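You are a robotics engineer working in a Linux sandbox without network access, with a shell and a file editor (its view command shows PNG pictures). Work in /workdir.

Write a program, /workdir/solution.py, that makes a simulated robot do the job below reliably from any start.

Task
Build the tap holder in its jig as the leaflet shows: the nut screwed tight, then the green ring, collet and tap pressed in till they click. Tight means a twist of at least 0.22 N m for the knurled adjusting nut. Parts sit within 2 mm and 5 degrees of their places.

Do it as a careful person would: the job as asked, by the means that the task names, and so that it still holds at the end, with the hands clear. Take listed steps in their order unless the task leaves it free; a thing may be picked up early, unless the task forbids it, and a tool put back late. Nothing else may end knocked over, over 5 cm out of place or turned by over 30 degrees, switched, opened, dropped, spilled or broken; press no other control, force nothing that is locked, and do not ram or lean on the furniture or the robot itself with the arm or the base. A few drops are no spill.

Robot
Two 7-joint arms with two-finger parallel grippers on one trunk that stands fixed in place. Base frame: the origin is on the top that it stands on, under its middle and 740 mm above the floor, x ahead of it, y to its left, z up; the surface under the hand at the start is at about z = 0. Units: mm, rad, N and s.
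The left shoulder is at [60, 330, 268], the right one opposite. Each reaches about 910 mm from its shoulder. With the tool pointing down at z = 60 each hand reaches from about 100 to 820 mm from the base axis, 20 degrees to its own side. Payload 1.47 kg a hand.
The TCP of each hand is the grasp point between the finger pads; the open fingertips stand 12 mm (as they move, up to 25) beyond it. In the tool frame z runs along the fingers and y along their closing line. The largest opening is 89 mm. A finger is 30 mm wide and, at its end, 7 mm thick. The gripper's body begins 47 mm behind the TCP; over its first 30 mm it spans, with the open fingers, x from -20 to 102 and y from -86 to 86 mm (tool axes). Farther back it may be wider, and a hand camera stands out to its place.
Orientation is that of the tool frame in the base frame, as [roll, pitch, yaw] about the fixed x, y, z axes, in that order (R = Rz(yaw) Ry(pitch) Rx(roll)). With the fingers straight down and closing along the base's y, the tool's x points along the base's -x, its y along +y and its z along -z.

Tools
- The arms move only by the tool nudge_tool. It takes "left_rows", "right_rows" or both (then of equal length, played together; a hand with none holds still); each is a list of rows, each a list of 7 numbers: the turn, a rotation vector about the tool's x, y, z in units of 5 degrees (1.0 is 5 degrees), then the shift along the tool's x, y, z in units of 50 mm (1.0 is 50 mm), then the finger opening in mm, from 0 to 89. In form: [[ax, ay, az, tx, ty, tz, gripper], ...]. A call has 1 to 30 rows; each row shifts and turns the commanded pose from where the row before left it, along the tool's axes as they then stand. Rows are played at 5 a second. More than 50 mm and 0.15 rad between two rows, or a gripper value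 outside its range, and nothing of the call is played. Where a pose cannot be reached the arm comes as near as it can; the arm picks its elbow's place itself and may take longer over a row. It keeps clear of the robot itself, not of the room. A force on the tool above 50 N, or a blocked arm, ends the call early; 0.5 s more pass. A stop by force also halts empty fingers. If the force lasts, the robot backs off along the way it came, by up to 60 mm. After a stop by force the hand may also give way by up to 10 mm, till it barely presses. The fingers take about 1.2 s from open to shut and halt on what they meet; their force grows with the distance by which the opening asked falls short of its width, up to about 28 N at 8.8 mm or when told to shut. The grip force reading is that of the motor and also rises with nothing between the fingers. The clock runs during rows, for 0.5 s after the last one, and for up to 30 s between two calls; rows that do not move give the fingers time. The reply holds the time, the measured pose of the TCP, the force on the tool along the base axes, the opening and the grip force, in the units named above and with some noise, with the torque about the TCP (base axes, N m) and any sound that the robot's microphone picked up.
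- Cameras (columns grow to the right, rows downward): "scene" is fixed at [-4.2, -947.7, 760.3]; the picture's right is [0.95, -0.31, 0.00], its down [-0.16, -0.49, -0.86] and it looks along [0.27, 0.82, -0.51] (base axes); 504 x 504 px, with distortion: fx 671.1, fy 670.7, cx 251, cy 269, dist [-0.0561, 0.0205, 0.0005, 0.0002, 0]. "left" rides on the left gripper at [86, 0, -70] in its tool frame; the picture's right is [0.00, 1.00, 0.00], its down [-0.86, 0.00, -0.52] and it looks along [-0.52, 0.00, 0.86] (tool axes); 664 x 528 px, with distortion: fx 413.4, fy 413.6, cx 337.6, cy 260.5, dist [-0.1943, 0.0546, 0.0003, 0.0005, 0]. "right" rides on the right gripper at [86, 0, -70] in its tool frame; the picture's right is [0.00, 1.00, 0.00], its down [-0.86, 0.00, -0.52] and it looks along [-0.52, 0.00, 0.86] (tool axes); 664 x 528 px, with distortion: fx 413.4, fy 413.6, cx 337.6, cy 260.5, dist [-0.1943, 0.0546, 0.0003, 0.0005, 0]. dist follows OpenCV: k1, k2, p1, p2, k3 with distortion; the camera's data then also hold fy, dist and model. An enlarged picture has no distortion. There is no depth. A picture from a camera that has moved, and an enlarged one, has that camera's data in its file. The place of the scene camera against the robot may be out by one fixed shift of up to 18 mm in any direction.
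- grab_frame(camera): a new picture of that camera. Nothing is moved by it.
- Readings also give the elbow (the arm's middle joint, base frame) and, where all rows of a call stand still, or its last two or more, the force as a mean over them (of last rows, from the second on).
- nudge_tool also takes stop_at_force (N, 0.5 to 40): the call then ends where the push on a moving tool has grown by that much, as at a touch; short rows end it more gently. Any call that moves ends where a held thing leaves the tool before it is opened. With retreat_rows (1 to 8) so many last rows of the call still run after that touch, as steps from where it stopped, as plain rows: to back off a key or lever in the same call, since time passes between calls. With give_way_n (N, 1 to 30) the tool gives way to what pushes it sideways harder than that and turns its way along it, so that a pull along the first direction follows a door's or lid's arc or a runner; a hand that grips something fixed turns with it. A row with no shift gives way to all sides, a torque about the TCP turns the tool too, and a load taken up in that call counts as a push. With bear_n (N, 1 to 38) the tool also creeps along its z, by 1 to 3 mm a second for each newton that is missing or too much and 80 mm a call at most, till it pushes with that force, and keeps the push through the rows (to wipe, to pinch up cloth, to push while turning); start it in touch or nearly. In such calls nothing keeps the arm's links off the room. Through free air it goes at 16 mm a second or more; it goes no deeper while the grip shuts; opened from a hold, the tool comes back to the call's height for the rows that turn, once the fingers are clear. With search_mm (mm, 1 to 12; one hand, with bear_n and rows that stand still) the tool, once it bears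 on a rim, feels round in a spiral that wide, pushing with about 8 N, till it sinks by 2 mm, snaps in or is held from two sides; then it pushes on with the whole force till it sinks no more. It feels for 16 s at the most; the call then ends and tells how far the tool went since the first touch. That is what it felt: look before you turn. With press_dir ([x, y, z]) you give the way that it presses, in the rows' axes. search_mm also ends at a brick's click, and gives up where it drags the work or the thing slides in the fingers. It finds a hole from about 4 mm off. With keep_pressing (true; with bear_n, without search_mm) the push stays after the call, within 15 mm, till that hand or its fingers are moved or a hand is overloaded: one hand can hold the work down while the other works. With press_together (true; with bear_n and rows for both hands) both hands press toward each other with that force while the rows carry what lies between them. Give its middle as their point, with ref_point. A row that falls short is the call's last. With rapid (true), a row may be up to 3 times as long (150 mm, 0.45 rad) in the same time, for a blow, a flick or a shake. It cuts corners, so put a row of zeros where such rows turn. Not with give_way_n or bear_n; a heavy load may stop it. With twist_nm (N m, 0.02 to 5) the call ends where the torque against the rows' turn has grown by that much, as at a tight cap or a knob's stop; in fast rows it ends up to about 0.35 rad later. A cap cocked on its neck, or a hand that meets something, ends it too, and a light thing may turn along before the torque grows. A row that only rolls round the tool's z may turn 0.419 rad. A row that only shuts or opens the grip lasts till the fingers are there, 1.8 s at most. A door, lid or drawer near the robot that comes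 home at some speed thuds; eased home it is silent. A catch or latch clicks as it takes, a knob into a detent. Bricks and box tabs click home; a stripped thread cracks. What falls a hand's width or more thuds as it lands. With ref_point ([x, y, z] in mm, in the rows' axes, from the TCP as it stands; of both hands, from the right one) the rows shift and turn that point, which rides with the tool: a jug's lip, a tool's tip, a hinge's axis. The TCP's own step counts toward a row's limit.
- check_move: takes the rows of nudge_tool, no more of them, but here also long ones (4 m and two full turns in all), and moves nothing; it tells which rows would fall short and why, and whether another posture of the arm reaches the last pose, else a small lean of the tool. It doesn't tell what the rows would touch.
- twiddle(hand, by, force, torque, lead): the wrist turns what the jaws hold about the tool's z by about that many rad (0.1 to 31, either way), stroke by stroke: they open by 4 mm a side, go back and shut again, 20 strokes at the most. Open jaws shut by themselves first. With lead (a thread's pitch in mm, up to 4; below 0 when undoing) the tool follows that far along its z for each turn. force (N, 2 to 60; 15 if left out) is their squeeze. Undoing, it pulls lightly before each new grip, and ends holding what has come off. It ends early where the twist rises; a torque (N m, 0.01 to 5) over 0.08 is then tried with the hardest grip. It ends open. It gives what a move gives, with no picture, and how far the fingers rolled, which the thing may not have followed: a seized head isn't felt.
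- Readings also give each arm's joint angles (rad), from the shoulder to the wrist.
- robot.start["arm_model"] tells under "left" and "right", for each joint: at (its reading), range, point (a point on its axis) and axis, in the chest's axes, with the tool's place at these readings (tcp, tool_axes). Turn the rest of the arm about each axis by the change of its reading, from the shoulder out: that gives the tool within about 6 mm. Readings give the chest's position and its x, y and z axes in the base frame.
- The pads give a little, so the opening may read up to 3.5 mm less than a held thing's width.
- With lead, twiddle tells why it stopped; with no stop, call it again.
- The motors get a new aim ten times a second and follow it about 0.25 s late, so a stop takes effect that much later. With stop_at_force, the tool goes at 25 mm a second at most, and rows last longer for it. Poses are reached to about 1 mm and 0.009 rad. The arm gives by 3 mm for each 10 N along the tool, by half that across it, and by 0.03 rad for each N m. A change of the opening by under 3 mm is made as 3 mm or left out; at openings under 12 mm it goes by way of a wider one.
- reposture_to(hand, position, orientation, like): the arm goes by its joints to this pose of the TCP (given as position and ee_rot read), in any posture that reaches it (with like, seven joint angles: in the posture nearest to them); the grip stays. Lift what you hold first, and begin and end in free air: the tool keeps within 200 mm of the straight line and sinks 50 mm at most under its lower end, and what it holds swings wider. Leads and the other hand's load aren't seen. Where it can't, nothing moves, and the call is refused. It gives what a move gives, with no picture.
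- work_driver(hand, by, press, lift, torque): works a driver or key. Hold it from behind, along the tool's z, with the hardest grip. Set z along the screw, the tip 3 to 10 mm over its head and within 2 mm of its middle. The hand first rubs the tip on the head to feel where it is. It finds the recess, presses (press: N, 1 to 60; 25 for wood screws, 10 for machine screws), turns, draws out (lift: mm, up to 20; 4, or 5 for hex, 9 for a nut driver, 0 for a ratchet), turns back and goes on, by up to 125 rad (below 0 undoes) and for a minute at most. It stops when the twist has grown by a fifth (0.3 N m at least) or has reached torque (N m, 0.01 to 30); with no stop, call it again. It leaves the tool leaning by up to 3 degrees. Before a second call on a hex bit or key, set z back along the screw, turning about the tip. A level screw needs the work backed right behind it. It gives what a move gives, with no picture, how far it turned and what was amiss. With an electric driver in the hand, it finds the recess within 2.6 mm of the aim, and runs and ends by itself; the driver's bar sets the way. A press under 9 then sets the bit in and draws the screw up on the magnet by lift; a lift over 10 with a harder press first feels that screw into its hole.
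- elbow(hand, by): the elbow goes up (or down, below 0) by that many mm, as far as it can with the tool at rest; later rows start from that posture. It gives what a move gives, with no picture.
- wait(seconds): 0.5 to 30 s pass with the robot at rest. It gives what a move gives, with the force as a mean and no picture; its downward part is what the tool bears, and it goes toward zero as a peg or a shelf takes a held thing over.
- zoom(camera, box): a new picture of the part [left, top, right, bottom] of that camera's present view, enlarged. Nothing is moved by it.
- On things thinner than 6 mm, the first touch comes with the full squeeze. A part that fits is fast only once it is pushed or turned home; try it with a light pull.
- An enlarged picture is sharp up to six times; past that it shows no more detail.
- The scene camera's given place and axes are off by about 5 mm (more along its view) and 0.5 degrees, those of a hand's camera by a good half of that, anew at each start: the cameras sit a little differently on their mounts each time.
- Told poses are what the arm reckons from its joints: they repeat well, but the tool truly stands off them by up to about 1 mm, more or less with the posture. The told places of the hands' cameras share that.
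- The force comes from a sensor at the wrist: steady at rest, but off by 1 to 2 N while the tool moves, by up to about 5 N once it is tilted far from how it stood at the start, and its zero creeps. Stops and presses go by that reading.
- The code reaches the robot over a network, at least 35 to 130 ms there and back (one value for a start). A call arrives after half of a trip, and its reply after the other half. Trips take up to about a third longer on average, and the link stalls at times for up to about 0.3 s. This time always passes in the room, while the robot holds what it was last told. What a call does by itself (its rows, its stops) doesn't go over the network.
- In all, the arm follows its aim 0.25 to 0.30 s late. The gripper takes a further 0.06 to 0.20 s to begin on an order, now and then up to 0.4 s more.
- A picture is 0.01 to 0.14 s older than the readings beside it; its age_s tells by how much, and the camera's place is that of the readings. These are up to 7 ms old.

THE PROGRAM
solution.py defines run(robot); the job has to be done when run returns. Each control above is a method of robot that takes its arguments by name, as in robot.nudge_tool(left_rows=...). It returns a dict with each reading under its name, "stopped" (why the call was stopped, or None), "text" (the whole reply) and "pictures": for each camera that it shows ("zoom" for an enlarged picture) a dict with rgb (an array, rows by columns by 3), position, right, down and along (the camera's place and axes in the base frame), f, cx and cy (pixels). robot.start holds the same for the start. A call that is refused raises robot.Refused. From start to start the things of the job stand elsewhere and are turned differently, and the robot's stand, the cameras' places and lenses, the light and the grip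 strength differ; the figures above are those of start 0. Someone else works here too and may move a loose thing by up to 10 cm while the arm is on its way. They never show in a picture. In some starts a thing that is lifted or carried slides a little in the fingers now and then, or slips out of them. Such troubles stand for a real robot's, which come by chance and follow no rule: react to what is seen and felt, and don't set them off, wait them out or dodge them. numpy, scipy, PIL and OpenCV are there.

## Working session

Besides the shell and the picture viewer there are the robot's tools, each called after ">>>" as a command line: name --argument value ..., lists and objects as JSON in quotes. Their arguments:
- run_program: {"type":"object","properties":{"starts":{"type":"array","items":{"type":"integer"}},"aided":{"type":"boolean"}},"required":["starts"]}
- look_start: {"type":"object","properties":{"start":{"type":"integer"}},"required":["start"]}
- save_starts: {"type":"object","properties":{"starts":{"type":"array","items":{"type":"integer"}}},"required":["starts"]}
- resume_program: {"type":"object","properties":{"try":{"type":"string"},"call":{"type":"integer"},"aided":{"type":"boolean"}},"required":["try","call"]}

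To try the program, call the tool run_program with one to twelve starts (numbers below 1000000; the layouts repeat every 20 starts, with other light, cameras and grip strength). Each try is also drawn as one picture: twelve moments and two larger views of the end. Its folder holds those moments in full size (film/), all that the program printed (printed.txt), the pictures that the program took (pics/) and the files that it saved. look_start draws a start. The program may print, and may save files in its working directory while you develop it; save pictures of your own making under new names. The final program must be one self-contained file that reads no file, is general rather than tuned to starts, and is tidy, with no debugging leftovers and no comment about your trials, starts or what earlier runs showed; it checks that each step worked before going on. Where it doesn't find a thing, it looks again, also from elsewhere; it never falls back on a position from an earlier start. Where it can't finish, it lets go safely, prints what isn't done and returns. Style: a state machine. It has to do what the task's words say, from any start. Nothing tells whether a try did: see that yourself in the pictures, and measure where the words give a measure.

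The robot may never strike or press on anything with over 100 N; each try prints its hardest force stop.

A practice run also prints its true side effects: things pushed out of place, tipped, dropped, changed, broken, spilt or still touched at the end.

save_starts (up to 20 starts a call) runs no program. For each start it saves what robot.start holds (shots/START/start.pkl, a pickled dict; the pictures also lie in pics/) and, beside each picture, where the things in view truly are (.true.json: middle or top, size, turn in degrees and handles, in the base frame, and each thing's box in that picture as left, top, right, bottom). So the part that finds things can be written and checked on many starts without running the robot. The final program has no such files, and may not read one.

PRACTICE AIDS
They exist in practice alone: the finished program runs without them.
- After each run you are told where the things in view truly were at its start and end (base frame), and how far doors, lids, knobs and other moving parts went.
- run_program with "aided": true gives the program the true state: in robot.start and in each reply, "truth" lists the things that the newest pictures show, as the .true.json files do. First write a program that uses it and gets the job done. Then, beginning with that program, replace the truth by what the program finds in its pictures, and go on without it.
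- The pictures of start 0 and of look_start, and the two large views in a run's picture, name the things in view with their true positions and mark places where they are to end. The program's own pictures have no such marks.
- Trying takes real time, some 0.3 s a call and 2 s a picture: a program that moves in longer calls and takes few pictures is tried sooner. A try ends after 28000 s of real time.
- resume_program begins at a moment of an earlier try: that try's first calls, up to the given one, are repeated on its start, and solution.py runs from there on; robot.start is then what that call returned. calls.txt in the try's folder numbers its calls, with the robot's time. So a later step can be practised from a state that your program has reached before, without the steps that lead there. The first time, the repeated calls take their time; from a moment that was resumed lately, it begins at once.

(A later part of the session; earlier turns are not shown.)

```bash
cd /workdir && cat src/50_bench.py src/55_planner.py
```

```text
# ---------------------------------------------------------------- the bench

TABLE = np.array([400.0, 0, 0])

# How far a pose may be out, in three shifts and three turns.
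ROUGH = np.array([3, 3, 3, 0.15, 0.15, 0.15])
CLOSE = np.array([2, 2, 0.7, 0.02, 0.02, 0.02])
SLIDING = np.array([10, 10, 0, 0, 0, 0.1])


def attitudes_of(kind, lean, grain):
    """The ways in which a part may rest at this lean, with its mark at the origin; and the mark's height."""
    R = turn(Y, deg(lean))
    count = 1 + int(np.sin(deg(lean)) * np.pi * kind.shape.size / grain / (3.2 if kind.is_ring else 2))
    turned = turn(Z, np.arange(count) * 2 * np.pi / count) @ R
    return frame(turned, -turned @ Z * kind.mark), -((kind.shape.cloud(4.0) - Z * kind.mark) @ R[2]).min()


def best_of(things):
    return max(things, key=lambda thing: thing.quality, default=None)


def is_sure(thing):
    return thing is not None and thing.outline > 0.42 and thing.colour > 0.35


class Bench:
    """What is known of the things on the table."""

    def __init__(self):
        self.furniture = {TRUNK: Thing(TRUNK, np.eye(4))}
        self.loose, self.built, self.false_leads = [], [], []

    def things(self, but=None):
        return [thing for thing in (*self.furniture.values(), *self.loose, *self.built) if thing is not but]

    def near(self, place, radius, but=None):
        return [thing for thing in self.things(but)
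                if np.linalg.norm((thing.cloud(12.0) - place)[:, :2], axis=1).min() < radius]

    def cloud(self, step, but=None):
        return np.vstack([thing.cloud(step) for thing in self.things(but)])

    def sightings(self, kind):
        return [thing for thing in self.loose if thing.shape is kind.shape]

    def place_furniture(self, views, shape, look, yaws, reach, grain):
        """Finds a piece of furniture: where it last stood, or else anywhere by the way it looks at first."""
        def fitted(model, pose):
            return align(showing(views, apply(pose, model.middle)) or views, model, pose, SLIDING, grain * 1.3)

        best = fitted(shape, self.furniture[shape].pose) if shape in self.furniture else None
        if not is_sure(best):
            places = TABLE + grid(span(*reach, grain), span(-480, 480, grain), [0])
            places = places[np.any([view.shows(places) & (view.tinted(MAT, places, 30) < 0.3) for view in views], 0)]
            scored = search(views, look, [flat(0, 0, 0, yaw) for yaw in yaws], places, grain)
            best = best_of(fitted(look, pose) for pose in best_few(look, scored, 6))
        if is_sure(best):
            self.furniture[shape] = Thing(shape, best.pose, best.outline, best.colour)

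    def find_furniture(self, overhead, ahead):
        self.place_furniture(ahead, LEAFLET, LEAFLET, span(-2.7, -0.45, 0.05), (0, 380), 9)
        self.place_furniture(overhead, JIG, JIG, span(-np.pi / 2, np.pi / 2, 0.13)[1:], (-280, 200), 5)
        for each in BOARDS:
            self.place_furniture(overhead, each.bare, each.full, span(-np.pi, np.pi, 0.1)[1:], (-280, 200), 7)
        return len(self.furniture) == 3 + len(BOARDS)

    def ground(self, around, reach, grain):
        """The places round a point on which a part may rest."""
        places = around * (1, 1, 0) + grid(span(-reach[0], reach[0], grain), span(-reach[1], reach[1], grain), [0])
        cloud, levels = self.cloud(8.0), [places]
        for height in (10, 20, 38):
            support = KDTree(cloud[abs(cloud[:, 2] - height) < 1.5] * (1, 1, 0))
            levels.append(places[support.query(places, distance_upper_bound=10)[0] < 10] + Z * height)
        return np.vstack(levels + [self.furniture[JIG].pose[:3, 3] + np.outer(span(15, 125, grain), Z)])

    def clashes(self, thing, others):
        """Whether the thing would take up the room of the table or of one of the others."""
        core = apply(thing.pose, thing.shape.core())
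        inside = core[:, 2] < -1
        for other in others:
            if np.linalg.norm(other.centre - thing.centre) < 0.7 * (other.shape.size + thing.shape.size):
                inside |= other.shape.contains(apply(np.linalg.inv(other.pose), core))
        return inside.mean() > 0.25

    def candidates(self, kind, views, ground, grain, others):
        """The poses on the ground that go best with the views, each after its score."""
        scored = []
        for lean in kind.leans:
            attitudes, height = attitudes_of(kind, lean, grain)
            places = ground + Z * height
            places = places[np.any([view.tinted(kind.colour, places, 0.35 * kind.width) > 0.15 for view in views], 0)]
            scored += search(views, kind.shape, attitudes, places, grain)
        scored.sort(key=lambda s: -s[0])
        return list(islice((s for s in scored if not self.clashes(Thing(kind.shape, s[1]), others)), 150))

    def is_new(self, kind, place):
        known = [thing.centre for thing in self.sightings(kind) + self.false_leads if thing.shape is kind.shape]
        return all(np.linalg.norm((place - other)[:2]) > 30 for other in known)

    def at_station(self, kind, views):
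        """A part of this kind that stands at its place on a board."""
        poses = [self.furniture[each.bare].pose @ flat(*place) for each in BOARDS if each.bare in self.furniture
                 for owner, place in each.stations if owner is kind]
        best = best_of(align(showing(views, pose[:3, 3]), kind.shape, pose, CLOSE, 3.0)
                       for pose in poses if self.is_new(kind, pose[:3, 3]))
        return best if best and best.outline > 0.3 and best.colour > 0.4 else None

    def spot(self, kind, views):
        """The likeliest sign of a part of this kind among what the known things don't account for."""
        others = self.things()
        fresh = [view.apart_from(others, kind.colour) for view in views]
        scored = self.candidates(kind, fresh, self.ground(TABLE, (330, 550), 2.5), 2.5, others)
        scored = [(score - 0.12 * ramp(pose[0, 3], 520, 580), pose) for score, pose in scored
                  if score > 0.35 and self.is_new(kind, apply(pose, kind.shape.middle))]
        score, pose = max(scored, key=lambda s: s[0], default=(0, None))
        best = best_of(align(showing(views, apply(pose, kind.shape.middle)), kind.shape, pose, ROUGH, 3.5)
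                       for pose in best_few(kind.shape, scored, 6))
        if is_sure(best) and best.outline > 0.55:
            return best
        return Thing(kind.shape, pose) if score > (0.35 if kind.colour == SHINY else 0.6) else None

    def take_stock(self, views, wanted):
        """Notes where those of the wanted parts seem to be whose places aren't known."""
        for find in (self.at_station, self.spot):
            for kind in PLAINEST_FIRST:
                for _ in range(wanted.count(kind) - len(self.sightings(kind))):
                    lead = find(kind, views)
                    self.loose += [lead] if lead else []

    def make_out(self, lead, views, reach):
        """Puts the exact pose of a part in place of the lead, from close views; gives None if it isn't there."""
        kind = KIND_OF[lead.shape]
        others = [thing for thing in self.near(lead.centre, reach + 60, lead) if thing not in self.loose or is_sure(thing)]
        ground = self.ground(lead.centre, [reach + kind.shape.size / 4] * 2, 2.0)
        poses = best_few(kind.shape, self.candidates(kind, views, ground, 2.0, others), 8)
        fits = [align(views, kind.shape, pose, ROUGH, 3.0) for pose in (lead.pose, *poses)]
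        best = best_of(fit for fit in fits if not self.clashes(fit, others))
        best = best and align(views, kind.shape, best.pose, ROUGH, 1.5, screens=others)
        if not is_sure(best):
            return None
        self.loose[self.loose.index(lead)] = best
        return best


# ---------------------------------------------------------------- planning

YAWS = deg(np.arange(0, 360, 30))
STEEPEST = deg(62)


def aimed(target, distance, yaw, pitch):
    """The tool's pose at which its camera looks at the target from that far."""
    R = pointing_down(yaw, pitch)
    return frame(R, target - R @ apply(LENS, Z * distance))


def lowest(tool, low, high):
    """The height of the lowest corner of each block."""
    return tool[2, 3] + np.minimum(low * tool[2, :3], high * tool[2, :3]).sum(-1)


def lean_of(hold):
    """The angle between the fingers and the axis of the part in them."""
    return angle_between(hold[:3, 2], -Z)


def can_insert(kind, hold):
    return lean_of(hold) < deg(60 if kind is TAP else 18)


def can_stand(kind, hold):
    """Whether the hand keeps clear of the table when it stands the part on it."""
    return lean_of(hold) < STEEPEST and lowest(np.linalg.inv(hold), *bulk(kind.width + 14, kind.width)).min() > 3


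@cache
def holds(kind):
    """The ways to hold a part, each as a cost and the part's pose in the tool frame."""
    low, high = kind.grip
    line = np.outer(np.linspace(low, high, 15) - (low + high) / 2, Z)
    found = []
    for lean in deg([sign * a for a in (12, 25, 33, 39, 45, 55, 65, 77, 90, 103, 115) for sign in (1, -1)] + [0]):
        R = turn(Y, lean) @ DOWN
        for aside, depth in grid((0, 5, -5, 10, -10), np.arange(-12, 21, 1.0 if kind.is_ring else 2.0)):
            contact = line @ R.T + (aside, 0, -depth)
            inset = np.min([15 - abs(contact[:, 0]), -contact[:, 2], contact[:, 2] + 38], 0)
            cover = min(ramp(inset, 0, 3 if kind.is_ring else 6).mean() * max((high - low) / 22, 1), 1)
            if cover < 0.15:
                continue
            hold = frame(R, (aside, 0, tip_depth(kind.width) - depth) - R @ Z * (low + high) / 2)
            if can_insert(kind, hold):
                cost = abs(lean) * 4 + 0.3 * max(-lowest(np.linalg.inv(hold), *bulk(kind.width)).min() - 1, 0)
            else:
                cost = 7 if can_stand(kind, hold) and kind is not TAP else 14
            found.append((cost + 8 * (1 - cover) + 0.04 * abs(aside) + 0.01 * depth, hold))
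    return found


@dataclass
class Grasp:
    tool: np.ndarray
    hold: np.ndarray
    opening: float


class Planner:
    """Finds poses and ways for one hand that keep clear of the things on the bench."""

    def __init__(self, hand, bench):
        self.hand, self.bench = hand, bench

    @staticmethod
    def room(tool, blocks, cloud):
        """How far the blocks, which ride on the tool, stay from the table and the cloud."""
        low, high = blocks
        points = (cloud - tool[:3, 3]) @ tool[:3, :3]
        points = points[((points > low.min(0) - 25) & (points < high.max(0) + 25)).all(1)]
        gaps = np.maximum(low[:, None] - points, points - high[:, None]).max(2)
        return min(gaps.min(initial=25), lowest(tool, low, high).min())

    def forearm_is_clear(self, q):
        leaflet = self.bench.furniture.get(LEAFLET)
        points = self.hand.arm.forearm(q)
        return leaflet is None or np.linalg.norm(leaflet.cloud(30.0)[:, None] - points, axis=-1).min() > 70

    def strain(self, tool):
        q, strain = self.hand.arm.posture(tool)
        return strain + 0.15 * abs(q - self.hand.q).max() if q is not None and self.forearm_is_clear(q) else np.inf

    def travel(self, goal):
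        """Takes the empty hand up, over and down to a pose; tells whether there was a way."""
        hand, arm = self.hand, self.hand.arm
        cloud, blocks = self.bench.cloud(12.0), bulk(hand.opening)
        at_goal = arm.posture(goal)[0]
        for height in (200, 270, 340, 420) if LEAFLET in self.bench.furniture else (420,):
            start, end = raised(hand.aim, height), raised(goal, height)
            first, last = arm.posture(start, hand.q)[0], arm.posture(end, at_goal)[0]
            if last is None:
                return False
            way = np.linspace(hand.q if first is None else first, last, 24)
            if all(self.room(arm.tool(q), blocks, cloud) > 12 and self.forearm_is_clear(q) for q in way[1:-1]):
                if not hand.is_at(start, 3):
                    hand.move(start)
                if hand.reposture(end, last) and (hand.is_at(goal, 3) or hand.can_move(goal)):
                    return hand.is_at(goal, 1.5) or hand.move(goal)
        return False

    def travel_to_any(self, options):
        """Takes the empty hand to one of the poses, each given after a cost, that it reaches with ease."""
        cloud, blocks = self.bench.cloud(12.0), bulk(self.hand.opening)
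        rated = [(cost + self.strain(T), T) for cost, T in options if self.room(T, blocks, cloud) > 12]
        return any(self.travel(T) for cost, T in sorted(rated, key=lambda r: r[0])[:5] if cost < np.inf)

    def go_to_see(self, thing, distance, earlier):
        """Takes the camera to a slanting view of the thing, from another side than the earlier views."""
        options, probes = [], some(20, thing.cloud(8.0))[0]
        screens = self.bench.near(thing.centre, 150, thing)
        for yaw, pitch in grid(YAWS, deg([0, -12, 12])):
            T = aimed(thing.centre, distance, yaw, pitch)
            eye = apply(T, LENS[:3, 3])
            apart = min([angle_between(eye - thing.centre, view.eye - thing.centre) for view in earlier] + [1])
            hidden = sum(screen.hides(probes, eye).mean() for screen in screens)
            options.append((8 * max(0.62 - apart, 0) + 4 * hidden + 2 * abs(pitch), T))
        return self.travel_to_any(options)

    def carry(self, part, hold, options):
        """Takes the held part up, over and down to one of the poses of the tool, each given after a cost."""
        hand, cloud = self.hand, self.bench.cloud(8.0)
        own = apply(hold, part.cloud(8.0))
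        low, high = bulk(hand.width)
        blocks = np.vstack([low, own.min(0)]), np.vstack([high, own.max(0)])
        rated = [(cost + self.strain(T) + 0.5 * np.linalg.norm(rotation_between(hand.aim, T)), T)
                 for cost, T in options if self.room(T, blocks, cloud) > 6]
        for cost, goal in sorted(rated, key=lambda r: r[0]):
            for height in hand.aim[2, 3] + np.array([0, 40, 80, 130, 190]) if cost < np.inf else ():
                way = raised(hand.aim, height), raised(goal, height), goal
                if all(self.room(T, blocks, cloud) > 14 for T in between(*way[:2], 20, 0.2)):
                    if hand.can_move(*way):
                        return hand.move(*way, step=30.0)
                    break
        return False

    def grasp(self, part, at_most=np.inf):
        """The best way to take hold of a part as it lies."""
        kind, axis = KIND_OF[part.shape], part.axis
        axis = Z if axis[2] > np.cos(deg(4)) else -axis if kind.is_ring and axis[2] < 0 else axis
        R = turn(Z, heading(axis)) @ turn(Y, angle_between(axis, Z))
        pose = frame(R, part.centre - axis * part.shape.middle[2])
        fine, coarse = self.bench.cloud(4.0, part), self.bench.cloud(12.0, part)
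        own = part.shape.cloud(4.0)
        cloud = np.vstack([fine[np.linalg.norm(fine - part.centre, axis=1) < 55 + part.shape.size / 2],
                           coarse[np.linalg.norm(coarse - part.centre, axis=1) < 350],
                           apply(pose, own[np.hypot(*own.T[:2]) > kind.width / 2 + 2])])
        costs, poses = map(np.array, zip(*holds(kind)))
        tools = pose @ frame(turn(Z, deg(np.arange(0, 360, 10))), np.zeros((36, 3)))[:, None] @ np.linalg.inv(poses)
        tilts, rolls = np.arccos(np.clip(-tools[..., 2, 2], -1, 1)), abs(tools[..., 2, 1])
        costs = np.where(tilts < STEEPEST, costs + tilts ** 2 + 4 * rolls, np.inf)
        best, strains = None, {}
        for i, j in zip(*np.unravel_index(np.argsort(costs, None), costs.shape)):
            tool, cost = tools[i, j], costs[i, j]
            if cost >= at_most:
                break
            if lowest(tool, *bulk(kind.width + 7, kind.width)).min() < 2.5:
                continue
            attitude = i, round(poses[j][0, 2], 3), poses[j][2, 2] > 0
            if attitude not in strains:
                strains[attitude] = 0.6 * self.strain(tool)
            for spare, extra in (16, 0), (7, 1.5):
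                total = cost + strains[attitude] + extra
                if total < at_most:
                    low, high = bulk(kind.width + spare, kind.width)
                    if self.room(tool, (low, high), cloud) > 2.3:
                        sideways = self.room(tool, (low, high - 5 * Z), cloud)
                        total += 0.4 * max(7 - sideways, 0)
                        if total < at_most:
                            best, at_most = Grasp(tool, poses[j], kind.width + spare), total - 0.05
        return best

    def resting_places(self, kind, hold):
        """Poses of the tool, each after a cost, that put the held part on a free spot from which it is
        nearer to going in: standing if the hand can do that, else lying where it can be taken from its top."""
        hand, standing = self.hand, can_stand(kind, hold) and kind is not TAP
        lean = 0 if standing else max(lean_of(hold) - STEEPEST, 0) if kind.is_ring else deg(76 if kind is BODY else 90)
        up = hold[:3, :3].T @ -Z
        R = turn(Y, lean) @ turn(Z, np.pi - heading(up)) if lean else np.eye(3)
        height = -((kind.shape.cloud(4.0) - kind.shape.middle) @ R[2]).min()
        spots = grid(span(230, 480, 25), hand.side * span(-40, 460, 25), [0])
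        free = KDTree(self.bench.cloud(8.0) * (1, 1, 0)).query(spots)[0] - kind.shape.size / 2
        costs = np.linalg.norm(spots - (400, hand.side * 240, 0), axis=1) / 200 - np.minimum(free, 90) / 30
        options = []
        for _ in range(4):
            spot, cost = spots[costs.argmin()], costs.min()
            costs[np.linalg.norm(spots - spot, axis=1) < 70] = np.inf
            for yaw in YAWS:
                pose = frame(turn(Z, yaw) @ R, spot + Z * height) @ frame(p=-kind.shape.middle)
                tool = pose @ np.linalg.inv(hold)
                if lean and not kind.is_ring:
                    regrasp = frame(turn(Z, yaw) @ pointing_down(0, -deg(50)), spot + Z * 30)
                    if self.room(regrasp, bulk(kind.width + 16), self.bench.cloud(12.0)) > 5:
                        options.append((cost + self.strain(regrasp), tool))
                elif self.room(tool, bulk(kind.width + 14), self.bench.cloud(12.0)) > min(lowest(tool, *bulk(kind.width + 14)).min(), 8) - 0.1:
                    options.append((cost, tool))
        return options
```

```bash
cd /workdir && cat src/60_job.py; cat dev/tail.py dev/build.py
```

```text
# ---------------------------------------------------------------- the job

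class State(Enum):
    SURVEY = auto()
    CALIBRATE = auto()
    TAKE_STOCK = auto()
    FIND = auto()
    GRASP = auto()
    SET_DOWN = auto()
    INSERT = auto()
    KEY = auto()
    SCREW = auto()
    PRESS = auto()
    CHECK = auto()
    RECOVER = auto()
    FINISH = auto()
    END = auto()


@dataclass(frozen=True)
class Step:
    kind: Kind
    top: float      # the height of the part's top once it is home
    then: State     # what follows once it has gone in

    @property
    def seat(self):
        return self.top - self.kind.shape.height


LEAFLET_STEPS = [
    Step(BODY, 111.0, State.KEY), Step(FRICTION_DISC, 57.0, State.CHECK), Step(DRIVE_RING, 66.2, State.CHECK),
    Step(FRICTION_DISC, 70.2, State.CHECK), Step(PRESSURE_PLATE, 75.2, State.CHECK),
    Step(WAVE_SPRING, 80.2, State.CHECK), Step(WAVE_SPRING, 85.2, State.CHECK), Step(SLIP_WASHER, 88.2, State.CHECK),
    Step(NUT, 100.2, State.SCREW), Step(GREEN_RING, 111.0, State.PRESS), Step(COLLET, 123.0, State.PRESS),
    Step(TAP, 185.0, State.PRESS)]

TRIES_PER_STEP = 16
HOVER = 55.0            # above the mouth, where the camera sees both it and the held part
BLOCK_TO_SLOT = deg(52.7)   # from where the body's dogs meet the outside of the jig's blocks
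THREAD_PITCH = 1.5
TIGHT = 0.33            # N m


class Job:
    """The state machine: the method of each state does its work and gives the next state."""

    def __init__(self, robot):
        self.robot, self.bench = robot, Bench()
        self.hands = [Hand(robot, "left"), Hand(robot, "right")]
        self.hand, self.parked, self.calibrated = self.hands[0], [], []
        self.steps, self.tries, self.surveys = list(LEAFLET_STEPS), 0, 0
        self.overhead, self.ahead = [], []
        self.part = self.hold = self.axis = None
        self.swap_hands = False

    def run(self):
        state = State.SURVEY
        while state is not State.END:
            if state in (State.SURVEY, State.FIND, State.RECOVER):
                self.tries += 1
                state = state if self.tries <= TRIES_PER_STEP else State.FINISH
            try:
                state = getattr(self, state.name.lower())()
            except (Trouble, self.robot.Refused) as trouble:
                print(f"{state.name.lower()}: {trouble}")
                state = State.END if state is State.FINISH else State.RECOVER

    @property
    def step(self):
        return self.steps[0]

    @property
    def kind(self):
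        return self.steps[0].kind

    @property
    def planner(self):
        return Planner(self.hand, self.bench)

    # ---- looking

    def park(self, hand):
        if hand not in self.parked:
            aside = [(0, frame(pointing_down(yaw), (150, hand.side * 680, 400))) for yaw in np.pi + deg([0, 45, -45])]
            if not Planner(hand, self.bench).travel_to_any(aside):
                raise Trouble("no way to park the arm")
            self.parked.append(hand)

    def use(self, hand):
        """Takes one hand for the work, with its fingers open and the other one out of its way."""
        for other in self.hands:
            if other is not hand:
                self.park(other)
        self.hand, self.parked = hand, [other for other in self.parked if other is not hand]
        if hand.opening < WIDE_OPEN:
            hand.grip(WIDE_OPEN)

    def survey(self):
        """Pictures of the whole table, from other places each time."""
        yaw, x, ys = [(0, 340, (330, 100)), (np.pi, 460, (380, 130)), (0, 400, (420, 30))][self.surveys % 3]
        self.surveys += 1
        self.overhead, self.ahead = [], []
        for hand in sorted(self.hands, key=lambda h: h is not self.hand):
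            self.use(hand)
            for y in ys:
                target = np.array([x, hand.side * y, 0.0])
                options = [(4 * abs(a), aimed(target, 520, yaw + a, deg(-37))) for a in deg([0, 20, -20, 45, -45])]
                if self.planner.travel_to_any(options):
                    self.overhead.append(hand.look(target, 255))
            target = np.array([600, hand.side * ys[1], 130.0])
            if self.planner.travel_to_any([(abs(a), aimed(target, 520, a, deg(8))) for a in deg([0, 20, -20])]):
                self.ahead.append(hand.look())
        complete = self.overhead and self.ahead and self.bench.find_furniture(self.overhead, self.ahead)
        if JIG not in self.bench.furniture or not complete and self.surveys < 3:
            return State.SURVEY
        return State.CALIBRATE if len(self.calibrated) < len(self.hands) else State.TAKE_STOCK

    def calibrate(self):
        """Finds how each camera sits on its mount, from views of the empty jig."""
        for hand in sorted(self.hands, key=lambda h: h is not self.hand):
            if hand in self.calibrated:
                continue
            self.use(hand)
            jig, views = self.bench.furniture[JIG], []
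            for distance in (300, 230, 230, 260):
                if self.planner.go_to_see(jig, distance, views):
                    views.append(hand.look(jig.centre, 85))
            for reach in (12, 7, 3, 1.5):
                jig = align(views, JIG, jig.pose, SLIDING, reach, mount_spread=[4, 4, 4, 0.01, 0.01, 0.01])
            if len(views) < 3 or not is_sure(jig):
                hand.camera.mount = np.eye(4)
                return State.SURVEY
            self.bench.furniture[JIG] = jig
            self.calibrated.append(hand)
        self.bench.find_furniture(self.overhead, self.ahead)
        return State.TAKE_STOCK

    def take_stock(self):
        self.bench.loose = []
        self.bench.take_stock(self.overhead, [step.kind for step in self.steps])
        return State.FIND if self.bench.sightings(self.kind) else State.SURVEY

    def find(self):
        """Makes out the next part's pose from close by, and looks around if it isn't where it seemed to be."""
        bench, kind = self.bench, self.kind
        if not bench.sightings(kind):
            return State.SURVEY
        lead = min(bench.sightings(kind), key=lambda thing: np.linalg.norm(thing.centre - self.hand.pose[:3, 3]))
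        self.use(self.hands[(lead.centre[1] < 0) != self.swap_hands])
        views = []
        for _ in range(2):
            if self.planner.go_to_see(lead, 240, views):
                views.append(self.hand.look(lead.centre, 42 + kind.shape.size / 2))
        if not views:
            self.swap_hands = not self.swap_hands
            return State.FIND
        self.part = bench.make_out(lead, views, 30)
        if self.part:
            for other in [thing for thing in bench.near(self.part.centre, 45, self.part) if thing in bench.loose]:
                bench.make_out(other, views, 10)
            return State.GRASP
        print(f"the {kind.name} isn't where it seemed to be")
        bench.loose.remove(lead)
        bench.false_leads.append(lead)
        views = []
        for _ in range(2):
            if self.planner.go_to_see(lead, 380, views):
                views.append(self.hand.look(lead.centre, 180))
        for some_views in (views, self.overhead):
            bench.take_stock(some_views, [step.kind for step in self.steps if step.kind is kind])
        return State.FIND

    # ---- handling

    def grasp(self):
        hand, kind, part = self.hand, self.kind, self.part
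        grasp = self.planner.grasp(part)
        if grasp is None:
            self.swap_hands = not self.swap_hands
            return State.FIND
        ahead = grasp.tool[:3, 2]
        run_up = 40 + tip_depth(kind.width) - apply(grasp.hold, kind.shape.cloud(4.0))[:, 2].min()
        if not self.planner.travel(shifted(grasp.tool, -ahead * run_up)) or not hand.can_move(grasp.tool):
            self.swap_hands = not self.swap_hands
            return State.FIND
        hand.grip(grasp.opening)
        seen = align([hand.look(part.centre, 20 + kind.shape.size / 2)], kind.shape, part.pose, CLOSE, 3.0,
                     screens=self.bench.near(part.centre, 80, part))
        if not is_sure(seen) or np.linalg.norm(seen.centre - part.centre) > 3.5:
            print(f"the {kind.name} seems to have moved")
            return State.FIND
        goal = shifted(grasp.tool, seen.centre - part.centre)
        hand.settle(shifted(goal, -ahead * (run_up - 32)))
        short = hand.advance(ahead, run_up - 37, 6.0, 4.0)
        if short < 2:
            short = hand.advance(ahead, (goal - hand.pose)[:3, 3] @ ahead)
        if 2 > short > 0.3 and hand.stopped:
            hand.shift(-0.5 * ahead)
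        if short < 3:
            hand.grip(0)
        if short >= 3 or abs(hand.width - kind.width) > 3.5:
            print(f"the fingers missed the {kind.name}")
            hand.grip(grasp.opening)
            hand.shift(-ahead * run_up, step=15.0)
            return State.FIND
        self.hold = shifted(grasp.hold, (goal - hand.pose)[:3, 3] @ goal[:3, :3] * (1, 0, 1))
        hand.held_width = hand.width
        self.bench.loose.remove(part)
        self.bench.false_leads, self.swap_hands = [], False
        hand.move(shifted(hand.aim, Z * 12), shifted(hand.aim, Z * 24), shifted(hand.aim, Z * 55), step=16.0)
        return State.INSERT if can_insert(kind, self.hold) else State.SET_DOWN

    def measure_hold(self, view):
        """Finds how the part now lies in the fingers."""
        shape, tool = self.kind.shape, view.tool
        pose, axes = tool @ self.hold, tool[:3, :3]
        middle = apply(pose, Z * np.mean(self.kind.grip))
        attitudes = [shifted(about(middle, turn(axes[:, 1], a)) @ pose, -middle) for a in deg(np.arange(-48, 49, 4))]
        places = middle + grid(span(-15, 15, 1), [0], span(-15, 20, 1)) @ axes.T
        spread = [2.5, 0.7, 2.5, 0.005, 0.1, 0.005]
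        expected, *others = (align([view], shape, start, spread, 2.5, axes) for start in
                             (pose, *best_few(shape, search([view], shape, attitudes, places, 1.5), 4)))
        expected.outline += 0.05
        best = best_of([expected, *others])
        if best.outline > 0.35:
            self.hold = np.linalg.inv(tool) @ best.pose

    def let_go(self):
        """Opens the fingers and draws them clear."""
        hand, self.hold = self.hand, None
        hand.grip(self.kind.width + 14)
        back = shifted(hand.aim, -hand.aim[:3, 2] * 36)
        hand.move(back, shifted(back, Z * 10), step=12.0)

    def set_down(self):
        """Puts the held part on the table so that it can be taken in a better way."""
        hand, shape = self.hand, self.kind.shape
        self.measure_hold(hand.look(apply(hand.pose @ self.hold, shape.middle), 20 + shape.size / 2))
        places = self.planner.resting_places(self.kind, self.hold)
        if not self.planner.carry(shape, self.hold, [(cost, shifted(T, Z * 25)) for cost, T in places]):
            raise Trouble("no place to put the part down")
        self.measure_hold(hand.look(apply(hand.pose @ self.hold, shape.middle), 20 + shape.size / 2))
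        part = Thing(shape, hand.pose @ self.hold)
        if part.axis[2] > np.cos(deg(30)):
            hand.move(about(part.centre, swing(part.axis, Z)) @ hand.aim)
        gap = Thing(shape, hand.pose @ self.hold).cloud(4.0)[:, 2].min()
        if hand.advance(-Z, gap - 5, 5.0, 4.0) < 1:
            hand.advance(-Z, 9, 3.0, 1.0)
        self.bench.loose.append(Thing(shape, hand.pose @ self.hold))
        self.let_go()
        return State.FIND

    # ---- building

    def mouth(self):
        """What the next part goes on or into, and the height of its rim."""
        if not self.bench.built:
            return self.bench.furniture[JIG], 38.0
        if self.kind is TAP:
            return self.bench.built[-1], self.bench.built[-1].pose[2, 3] + COLLET.shape.height
        return Thing(SHAFT_END, self.bench.built[0].pose), LEAFLET_STEPS[0].top

    def holding(self, height, yaw=0.0):
        """The tool's pose that holds the part upright on the holder's axis, with its lower end at that height."""
        R = turn(Z, yaw) @ swing(self.hand.aim[:3, :3] @ self.hold[:3, 2], Z) @ self.hand.aim[:3, :3]
        return frame(R, self.axis + Z * height - R @ self.hold[:3, 3])

    def held_height(self):
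        return (self.hand.pose @ self.hold)[2, 3]

    def line_up(self):
        """Measures the held part and the mouth under it in one picture."""
        hand, (mouth, rim) = self.hand, self.mouth()
        part = Thing(self.kind.shape, hand.pose @ self.hold)
        eye = apply(hand.pose, LENS[:3, 3])
        top, bottom = apply(part.pose, Z * part.shape.height) - eye, self.axis + Z * rim - eye
        view = hand.look(eye + 150 * unit(unit(top) + unit(bottom)), 75 * angle_between(top, bottom) + 30)
        self.measure_hold(view)
        screens = [Thing(part.shape, hand.pose @ self.hold), *(t for t in self.bench.built[1:] if t is not mouth)]
        seen = align([view], mouth.shape, mouth.pose, [1.5, 1.5, 0.1, 0.002, 0.002, 0.002], 3.0, screens=screens)
        if seen.outline > 0.3:
            self.axis = seen.pose[:3, 3] * (1, 1, 0)

    def insert(self):
        hand, (mouth, rim) = self.hand, self.mouth()
        self.axis = mouth.pose[:3, 3] * (1, 1, 0)
        options = [self.holding(rim + HOVER, yaw) for yaw in YAWS]
        roll = 0.6 if self.step.then in (State.KEY, State.SCREW) else 0
        postures = [hand.arm.posture(T)[0] for T in options]
        options = [(roll * abs(q[6]), T) for q, T in zip(postures, options) if q is not None]
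        if not self.planner.carry(self.kind.shape, self.hold, options):
            return State.SET_DOWN
        for aside in (0, 0), (0, 0), (1, 0), (-1, 0), (0, 1), (0, -1):
            for _ in range(3):
                self.line_up()
                if not can_insert(self.kind, self.hold):
                    return State.SET_DOWN
                if hand.is_at(self.holding(rim + HOVER), 5):
                    break
                hand.move(self.holding(rim + HOVER), step=15.0)
            hand.sounds = ""
            hand.settle(shifted(self.holding(rim + 4), hand.aim[:3, :2] @ aside * 1.2))
            hand.advance(-Z, 11)
            if self.held_height() < rim - 5.5:
                if hand.advance(-Z, self.held_height() - self.step.seat - 12, step=3.0) < 1 or True:
                    hand.advance(-Z, self.held_height() - self.step.seat + 2)
                if self.kind is not BODY:
                    self.let_go()
                return self.step.then
            print(f"the {self.kind.name} didn't go in")
            hand.shift(Z * (rim + HOVER - self.held_height()), step=12.0)
        return State.SET_DOWN

    def spin(self, angle, **guard):
        """Turns the tool clockwise round the holder's axis; tells whether it got all the way."""
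        start = self.hand.aim
        goals = [about(self.axis, turn(Z, -a)) @ start for a in np.linspace(0, angle, 2 + int(abs(angle) / 0.115))[1:]]
        return self.hand.move(*goals, sweep=0.03 if guard else 0.12, **guard)

    def key(self):
        """Turns the body till the dogs under its flange sit in the jig's slots."""
        hand, seat = self.hand, self.step.seat
        way = -1 if hand.q[6] > 0 else 1

        def is_down():
            return self.held_height() < seat + 2.2

        def lower_after(angle):
            hand.shift(Z * (seat + 12 - self.held_height()), step=6.0)
            self.spin(angle)
            hand.advance(-Z, 14)

        for _ in range(3):
            if not is_down():
                lower_after(deg(60) * way)
                if is_down():
                    way = -way
        for _ in range(3):
            if not is_down():
                break
            hand.shift(Z * 1.0)
            if self.spin(deg(88) * way, twist_nm=0.12):
                break
            blocked = hand.pose
            if not self.spin(-deg(14) * way, twist_nm=0.12):
                hand.advance(-Z, 3)
                self.let_go()
                return State.CHECK
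            backed = abs(rotation_between(blocked, hand.aim)[2])
            for angle in BLOCK_TO_SLOT + backed - deg(1.5), deg(3), deg(-6), deg(9), deg(-12):
                lower_after(angle * way)
                if is_down():
                    break
        print("the body's dogs didn't find the slots")
        hand.shift(Z * (38 + HOVER - self.held_height()), step=12.0)
        return State.SET_DOWN if self.tries % 2 else State.INSERT

    def over_axis(self, height, opening):
        """The upright tool on the holder's axis, with its fingertips at that height."""
        aim = self.hand.aim
        return frame(swing(aim[:3, 2], -Z) @ aim[:3, :3], self.axis + Z * (height + tip_depth(opening)))

    def touch(self):
        """Feels for the top of the part from above; gives how much higher than home it is."""
        hand, top = self.hand, self.step.top
        opening = 26.0 if self.kind is GREEN_RING else 30.0 if self.kind.is_ring else 0.0
        above = max(top, LEAFLET_STEPS[0].top) + 14
        if hand.opening != opening:
            hand.move(raised(hand.aim, above + 26), self.over_axis(above, opening), step=20.0)
            hand.grip(opening)
            hand.settle(self.over_axis(above, opening))
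        tips = hand.pose[2, 3] - tip_depth(opening)
        if tips < top + 6 or hand.advance(-Z, tips - top - 5, step=3.5) < 1:
            hand.advance(-Z, hand.pose[2, 3] - tip_depth(opening) - top + 5, step=1.0)
        return hand.pose[2, 3] - tip_depth(opening) - top

    def draw_back(self):
        self.hand.move(raised(self.hand.aim, max(self.step.top, LEAFLET_STEPS[0].top) + 45), step=15.0)

    def not_home(self):
        """Leaves the part to be looked for at the holder."""
        self.draw_back()
        self.bench.loose.append(Thing(self.kind.shape, flat(*self.axis[:2], self.step.seat + 5)))
        return State.FIND

    def screw(self):
        hand = self.hand
        hand.settle(self.over_axis(self.step.seat + 8, self.kind.width))
        for _ in range(5):
            hand.call("twiddle", hand=hand.name, by=14, lead=THREAD_PITCH, torque=TIGHT)
            hand.opening = max(hand.width, self.kind.width + 8)
            if "torque asked for" in hand.stopped:
                return State.CHECK
        return self.not_home()

    def press(self):
        hand = self.hand
        if not -2.5 < self.touch() < 12:
            return self.not_home()
        for force in 15, 25, 33, 39, 39:
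            if "snap" in hand.sounds:
                return State.CHECK
            hand.shift(-Z * (force * 0.4 + 8), step=1.0, stop_at_force=force)
        return State.CHECK if "snap" in hand.sounds else self.not_home()

    def check(self):
        """Makes sure by its height that the part is home."""
        hand, step = self.hand, self.step
        if step.then is State.PRESS:
            hand.shift(Z * 5)
        off = self.touch()
        if off > 1.5 and step.then is State.CHECK:
            hand.advance(-Z, off + 3, 12.0)
            hand.shift(Z * 5)
            off = self.touch()
        if abs(off) > 2.2:
            print(f"the {step.kind.name} stands {off:.1f} mm from home")
            return self.not_home()
        self.draw_back()
        self.bench.built.append(Thing(step.kind.shape, flat(*self.axis[:2], step.seat)))
        print(f"the {step.kind.name} is home ({off:+.1f} mm)")
        self.steps, self.tries = self.steps[1:], 0
        return State.FIND if self.steps else State.FINISH

    def recover(self):
        """Gets the hand clear after a slip or a bump."""
        hand = self.hand
        if hand.held_width is not None:
            hand.shift(Z * 40, step=10.0)
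            return State.SET_DOWN
        if self.hold is None:
            hand.shift(Z * 50, step=10.0)
            return State.SURVEY if len(self.calibrated) < len(self.hands) else State.FIND
        x, y, z = apply(hand.pose @ self.hold, self.kind.shape.middle)
        self.let_go()
        at_holder = self.bench.built and np.linalg.norm((x, y) - self.bench.built[0].pose[:2, 3]) < 15
        if at_holder and self.step.then is State.CHECK:
            return State.CHECK
        self.bench.loose.append(Thing(self.kind.shape, flat(x, y, min(z, self.step.seat) if at_holder else 10)))
        return State.FIND

    def finish(self):
        """Lets go of what is still held, moves the hands away and tells what is left to do."""
        left = ", ".join(step.kind.name for step in self.steps)
        print(f"not fitted: {left}" if left else "the tap holder is built")
        if self.hand.held_width is not None:
            self.hand.advance(-Z, self.held_height() + 10, step=3.0)
            self.let_go()
        for hand in self.hands:
            self.park(hand)
        return State.END


def run(robot):
    Job(robot).run()


# ================= development only: logging and recording
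import pickle, time, traceback
np.set_printoptions(precision=2, suppress=True, linewidth=200)
LOG = open('log.txt', 'w', buffering=1)
_print = print
def print(*a):
    _print('  !!', *a, file=LOG); _print(*a)
def log(*a):
    _print(*a, file=LOG)
REC = dict(views=[], fits=[])
CLOCK = [0.0]; TRUTH = {}
_look, _call, _align = Hand.look, Hand.call, align
def _short(T): return '%s r%s' % (T[:3, 3].round(1), np.degrees(Rotation.from_matrix(T[:3, :3] @ DOWN).as_euler('xyz')).round(1))
def look(self, *a):
    v = _look(self, *a); v.n = len(REC['views'])
    REC['views'].append(dict(picture=dict(v.picture, rgb=cv2.imencode('.png', v.rgb)[1]), hand=self.name, tool=v.tool, opening=v.opening, state=JOB.now, truth=self.robot.last.get('truth'), mount=self.camera.mount))
    log('    look', v.n, self.name); return v
Hand.look = look
_vi = View.__init__
def vi(self, picture, *a):
    _vi(self, picture, *a); self.picture = picture
View.__init__ = vi
class Spy:
    def __init__(s, r): s.r = r; s.n = 0; s.last = {}; s.start = r.start; s.Refused = r.Refused
    def __getattr__(s, k):
        f = getattr(s.r, k)
        def g(**a):
            try: o = f(**a)
            except s.r.Refused as e:
                log('    REFUSED', k, str(e)[:150]); raise
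            s.n += 1; s.last = o
            if k == 'check_move':
                if 'fall short' in o['text']: log('    check:', o['text'][:170])
            elif k != 'zoom':
                h = a.get('hand') or ('left' if 'left_rows' in a else 'right'); CLOCK[0] = o['clock']
                T = frame(Rotation.from_euler('xyz', o[h + '_ee_rot']).as_matrix(), o[h + '_position'])
                extra = {x: y for x, y in a.items() if not x.endswith('rows') and x not in ('hand', 'position', 'like', 'orientation')}
                more = ' | '.join(l for l in o['text'].split('\n') if not l.startswith(('clock', 'left', 'right', 'chest', 'stopped')))
                log('    #%d %.0fs %s %s n%d' % (s.n, o['clock'], h[0], k[:5], len(a.get(h + '_rows', []))), _short(T), 'w%.1f' % o[h + '_grip_width'], 'F', np.array(o[h + '_wrist_force']).round(1), 'Tz', o[h + '_torque'][2], 'q7 %.1f' % o[h + '_joint angles'][6], extra or '', (o['stopped'] or '')[:60], more[:150])
            return o
        return g
def _wrap(cls, name, show):
    f = getattr(cls, name)
    def g(self, *a, **k):
        t = time.process_time(); r = f(self, *a, **k)
        log('   ', name, show(self, a, r), 't%.1f' % (time.process_time() - t)); return r
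    setattr(cls, name, g)
def _th(t):
    if t is None: return 'None'
    n = KIND_OF[t.shape].name if t.shape in KIND_OF else 'size%d' % t.shape.size
    return '%s %s ax%s (%.2f %.2f)' % (n, t.centre.round(1), t.axis.round(2), t.outline, t.colour)
def _note(views, t):
    if t is not None: REC['fits'].append(([v.n for v in views], KIND_OF[t.shape].name if t.shape in KIND_OF else 'jig' if t.shape is JIG else 'shaft', t.pose, t.outline))
LASTFITS = []
def align(views, shape, pose, spread, reach, *a, **k):
    t = _align(views, shape, pose, spread, reach, *a, **k); LASTFITS.append(t)
    if k.get('screens') is not None or 'mount_spread' in k:
        log('      fit', _th(t), 'moved', (t.centre - apply(pose, shape.middle)).round(2)); _note(views, t)
    return t
_wrap(Bench, 'make_out', lambda s, a, r: _th(r))
_wrap(Bench, 'spot', lambda s, a, r: a[0].name + ' ' + _th(r))
_wrap(Bench, 'take_stock', lambda s, a, r: '\n        '.join([''] + [_th(t) for t in s.loose]))
_wrap(Bench, 'find_furniture', lambda s, a, r: '\n        '.join([''] + [_th(t) + ' yaw %.1f' % np.degrees(heading(t.pose[:3, 0])) for t in s.furniture.values()]))
_wrap(Planner, 'grasp', lambda s, a, r: r and '%s lean %.0f hold %s open %.0f' % (_short(r.tool), np.degrees(lean_of(r.hold)), r.hold[:3, 3].round(1), r.opening))
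_wrap(Planner, 'carry', lambda s, a, r: r)
_mh = Job.measure_hold
def mh(self, view):
    old = self.hold; LASTFITS.clear(); _mh(self, view); _note([view], Thing(self.kind.shape, view.tool @ self.hold))
    log('    hold', self.hold[:3, 3].round(2), self.hold[:3, 2].round(3), 'was', old[:3, 3].round(2), old[:3, 2].round(3), np.array([t.outline for t in LASTFITS]))
Job.measure_hold = mh
for _s in State:
    if _s is not State.END:
        def _mk(f, nm):
            def g(self):
                self.now = nm + ' ' + (self.kind.name if self.steps else '')
                log('==', self.now, 'call', self.robot.n, 'clock %.0f' % CLOCK[0], 'tries', self.tries, 'real %.0f cpu %.0f' % (time.time() - T0, time.process_time()))
                REC.setdefault('marks', {})[self.robot.n] = _snapshot(self, nm)
                if STOP(self, nm): return State.END
                return f(self)
            return g
        setattr(Job, _s.name.lower(), _mk(getattr(Job, _s.name.lower()), _s.name))
SHAPES = [k.shape for k in PLAINEST_FIRST] + [JIG, LEAFLET, TRUNK] + [b.bare for b in BOARDS]
def _snapshot(j, nm):
    th = lambda t: (SHAPES.index(t.shape), t.pose, t.outline, t.colour)
    return dict(state=nm, steps=len(j.steps), hand=j.hands.index(j.hand), parked=[j.hands.index(h) for h in j.parked], hold=j.hold, axis=j.axis, part=j.bench.loose.index(j.part) if j.part in j.bench.loose else None,
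                furniture=[th(t) for t in j.bench.furniture.values()], loose=[th(t) for t in j.bench.loose], built=[th(t) for t in j.bench.built],
                hands=[dict(aim=h.aim, opening=h.opening, held_width=h.held_width, sounds=h.sounds, mount=h.camera.mount) for h in j.hands])
def STOP(job, state): return False
RESUME = None
T0 = time.time()
#OPTIONS
def run(robot):
    global JOB
    spy = Spy(robot); first = None
    if RESUME:
        R = pickle.loads(RESUME); spy.start = dict(robot.start, pictures=R['start']); spy.n = R['call']
    REC['start'] = {h: spy.start['pictures'][h] for h in ('left', 'right')}; REC['model'] = {k: v for k, v in spy.start.items() if k != 'pictures'}
    JOB = j = Job(spy)
    if RESUME:
        S = R['mark']; th = lambda t: Thing(SHAPES[t[0]], *t[1:])
        j.steps = LEAFLET_STEPS[-S['steps']:]; j.hand = j.hands[S['hand']]; j.parked = [j.hands[i] for i in S['parked']]; j.hold, j.axis = S['hold'], S['axis']; j.calibrated = list(j.hands); j.surveys = 1
        j.bench.furniture = {SHAPES[t[0]]: th(t) for t in S['furniture']}; j.bench.loose = list(map(th, S['loose'])); j.bench.built = list(map(th, S['built']))
        j.part = None if S['part'] is None else j.bench.loose[S['part']]
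        for h, d in zip(j.hands, S['hands']): h.camera.mount = d.pop('mount'); h.__dict__.update(d)
        real = Job.survey; done = []
        def once(self):
            if done: return real(self)
            done.append(1); return State[S['state']]
        Job.survey = once
    try: j.run()
    except Exception:
        log(traceback.format_exc()); _print(traceback.format_exc()[-600:])
    REC['mounts'] = {h.name: h.camera.mount for h in j.hands}; log('mounts', [(h.camera.mount[:3, 3], np.degrees(rotation_between(np.eye(4), h.camera.mount))) for h in j.hands])
    pickle.dump(REC, open('rec.pkl', 'wb'))
"""build.py [final] [stop=expr] [resume=rundir:call]"""
import glob,sys,pickle
src=''.join(open(f).read() for f in sorted(glob.glob('/workdir/src/*.py')))
A=dict(a.split('=',1) if '=' in a else (a,1) for a in sys.argv[1:])
if 'final' not in A:
    opt=''
    if 'stop' in A: opt+='def STOP(job, state): return %s\n'%A['stop']
    if 'resume' in A:
        d,c=A['resume'].split(':'); R=pickle.load(open(glob.glob('/workdir/runs/%s*/rec.pkl'%d)[0],'rb'))
        st={h:dict(p,rgb=p['rgb']) for h,p in R['start'].items()}
        pickle.dump(dict(start=st,call=int(c),mark=R['marks'][int(c)]),open('/workdir/dev/resume.pkl','wb'))
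        import zlib,base64
        opt+='import zlib,base64\nRESUME=zlib.decompress(base64.b64decode(%r))\n'%base64.b64encode(zlib.compress(open('/workdir/dev/resume.pkl','rb').read()))
    if 'extra' in A: opt+=open(A['extra']).read()
    src+=open('/workdir/dev/tail.py').read().replace('#OPTIONS',opt)
open('/workdir/solution.py','w').write(src); compile(src,'s','exec'); print(len(src.split('\n')),'lines')
```

```bash
cd /workdir && python3 dev/build.py stop="len(job.steps)<=9 or job.tries>5"
```

```text
1781 lines
```

>>> run_program --starts '[41]' --aided true

```text
start 41: the program ran to its end; ended at 139 s after 95 calls; force stops 0; side effects: none; picture: runs/018_start41/film.png
truly, at the start (base frame, mm): holder body middle [217.0, -25.0, 48.0], turned -139.0 degrees; friction disc middle [329.0, 234.0, 22.0], turned -79.0 degrees; drive ring middle [269.0, 145.0, 25.0], turned -79.0 degrees; friction disc middle [254.0, 219.0, 22.0], turned -79.0 degrees; pressure plate middle [327.0, -231.0, 23.0], turned -89.0 degrees; wave spring middle [343.0, 159.0, 23.0], turned -79.0 degrees; wave spring middle [328.0, -307.0, 23.0], turned -89.0 degrees; slip washer middle [358.0, 85.0, 22.0], turned -79.0 degrees; knurled adjusting nut middle [326.0, -156.0, 26.0], turned -89.0 degrees; size ring middle [352.0, -403.0, 5.0], turned -80.0 degrees; machine tap middle [404.0, -306.0, 53.0], turned -89.0 degrees; leaflet middle [616.0, -5.0, 133.0], turned -90.0 degrees; ring board middle [306.0, 152.0, 13.0], turned -79.0 degrees; tap box middle [670.0, -470.0, 11.0], turned -86.0 degrees; fittings board middle [365.0, -231.0, 16.0], turned -89.0 degrees; tap box middle [715.0, -480.0, 11.0], turned -93.0 degrees
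truly, at the end (base frame, mm): holder body middle [217.0, -25.0, 48.0], turned -139.0 degrees; friction disc middle [329.0, 234.0, 22.0], turned -79.0 degrees; drive ring middle [269.0, 145.0, 25.0], turned -79.0 degrees; friction disc middle [254.0, 219.0, 22.0], turned -79.0 degrees; pressure plate middle [327.0, -231.0, 23.0], turned -89.0 degrees; wave spring middle [343.0, 159.0, 23.0], turned -79.0 degrees; wave spring middle [328.0, -307.0, 23.0], turned -89.0 degrees; slip washer middle [358.0, 85.0, 22.0], turned -79.0 degrees; knurled adjusting nut middle [326.0, -156.0, 26.0], turned -89.0 degrees; size ring middle [352.0, -403.0, 5.0], turned -80.0 degrees; machine tap middle [404.0, -306.0, 53.0], turned -89.0 degrees; fittings board middle [365.0, -231.0, 16.0], turned -89.0 degrees; ring board middle [306.0, 152.0, 13.0], turned -79.0 degrees; leaflet middle [616.0, -5.0, 133.0], turned -90.0 degrees
Traceback (most recent call last):
  File "solution.py", line 1776, in run
    try: j.run()
         ~~~~~^^
  File "solution.py", line 1271, in run
    state = getattr(self, state.name.lower())()
  File "solution.py", line 1744, in g
    return f(self)
  File "solution.py", line 1357, in find
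    self.use(self.hands[(lead.centre[1] < 0) != self.swap_hands])
             ~~~~~~~~~~^^^^^^^^^^^^^^^^^^^^^^^^^^^^^^^^^^^^^^^^^
TypeError: list indices must be integers or slices, not numpy.bool
```

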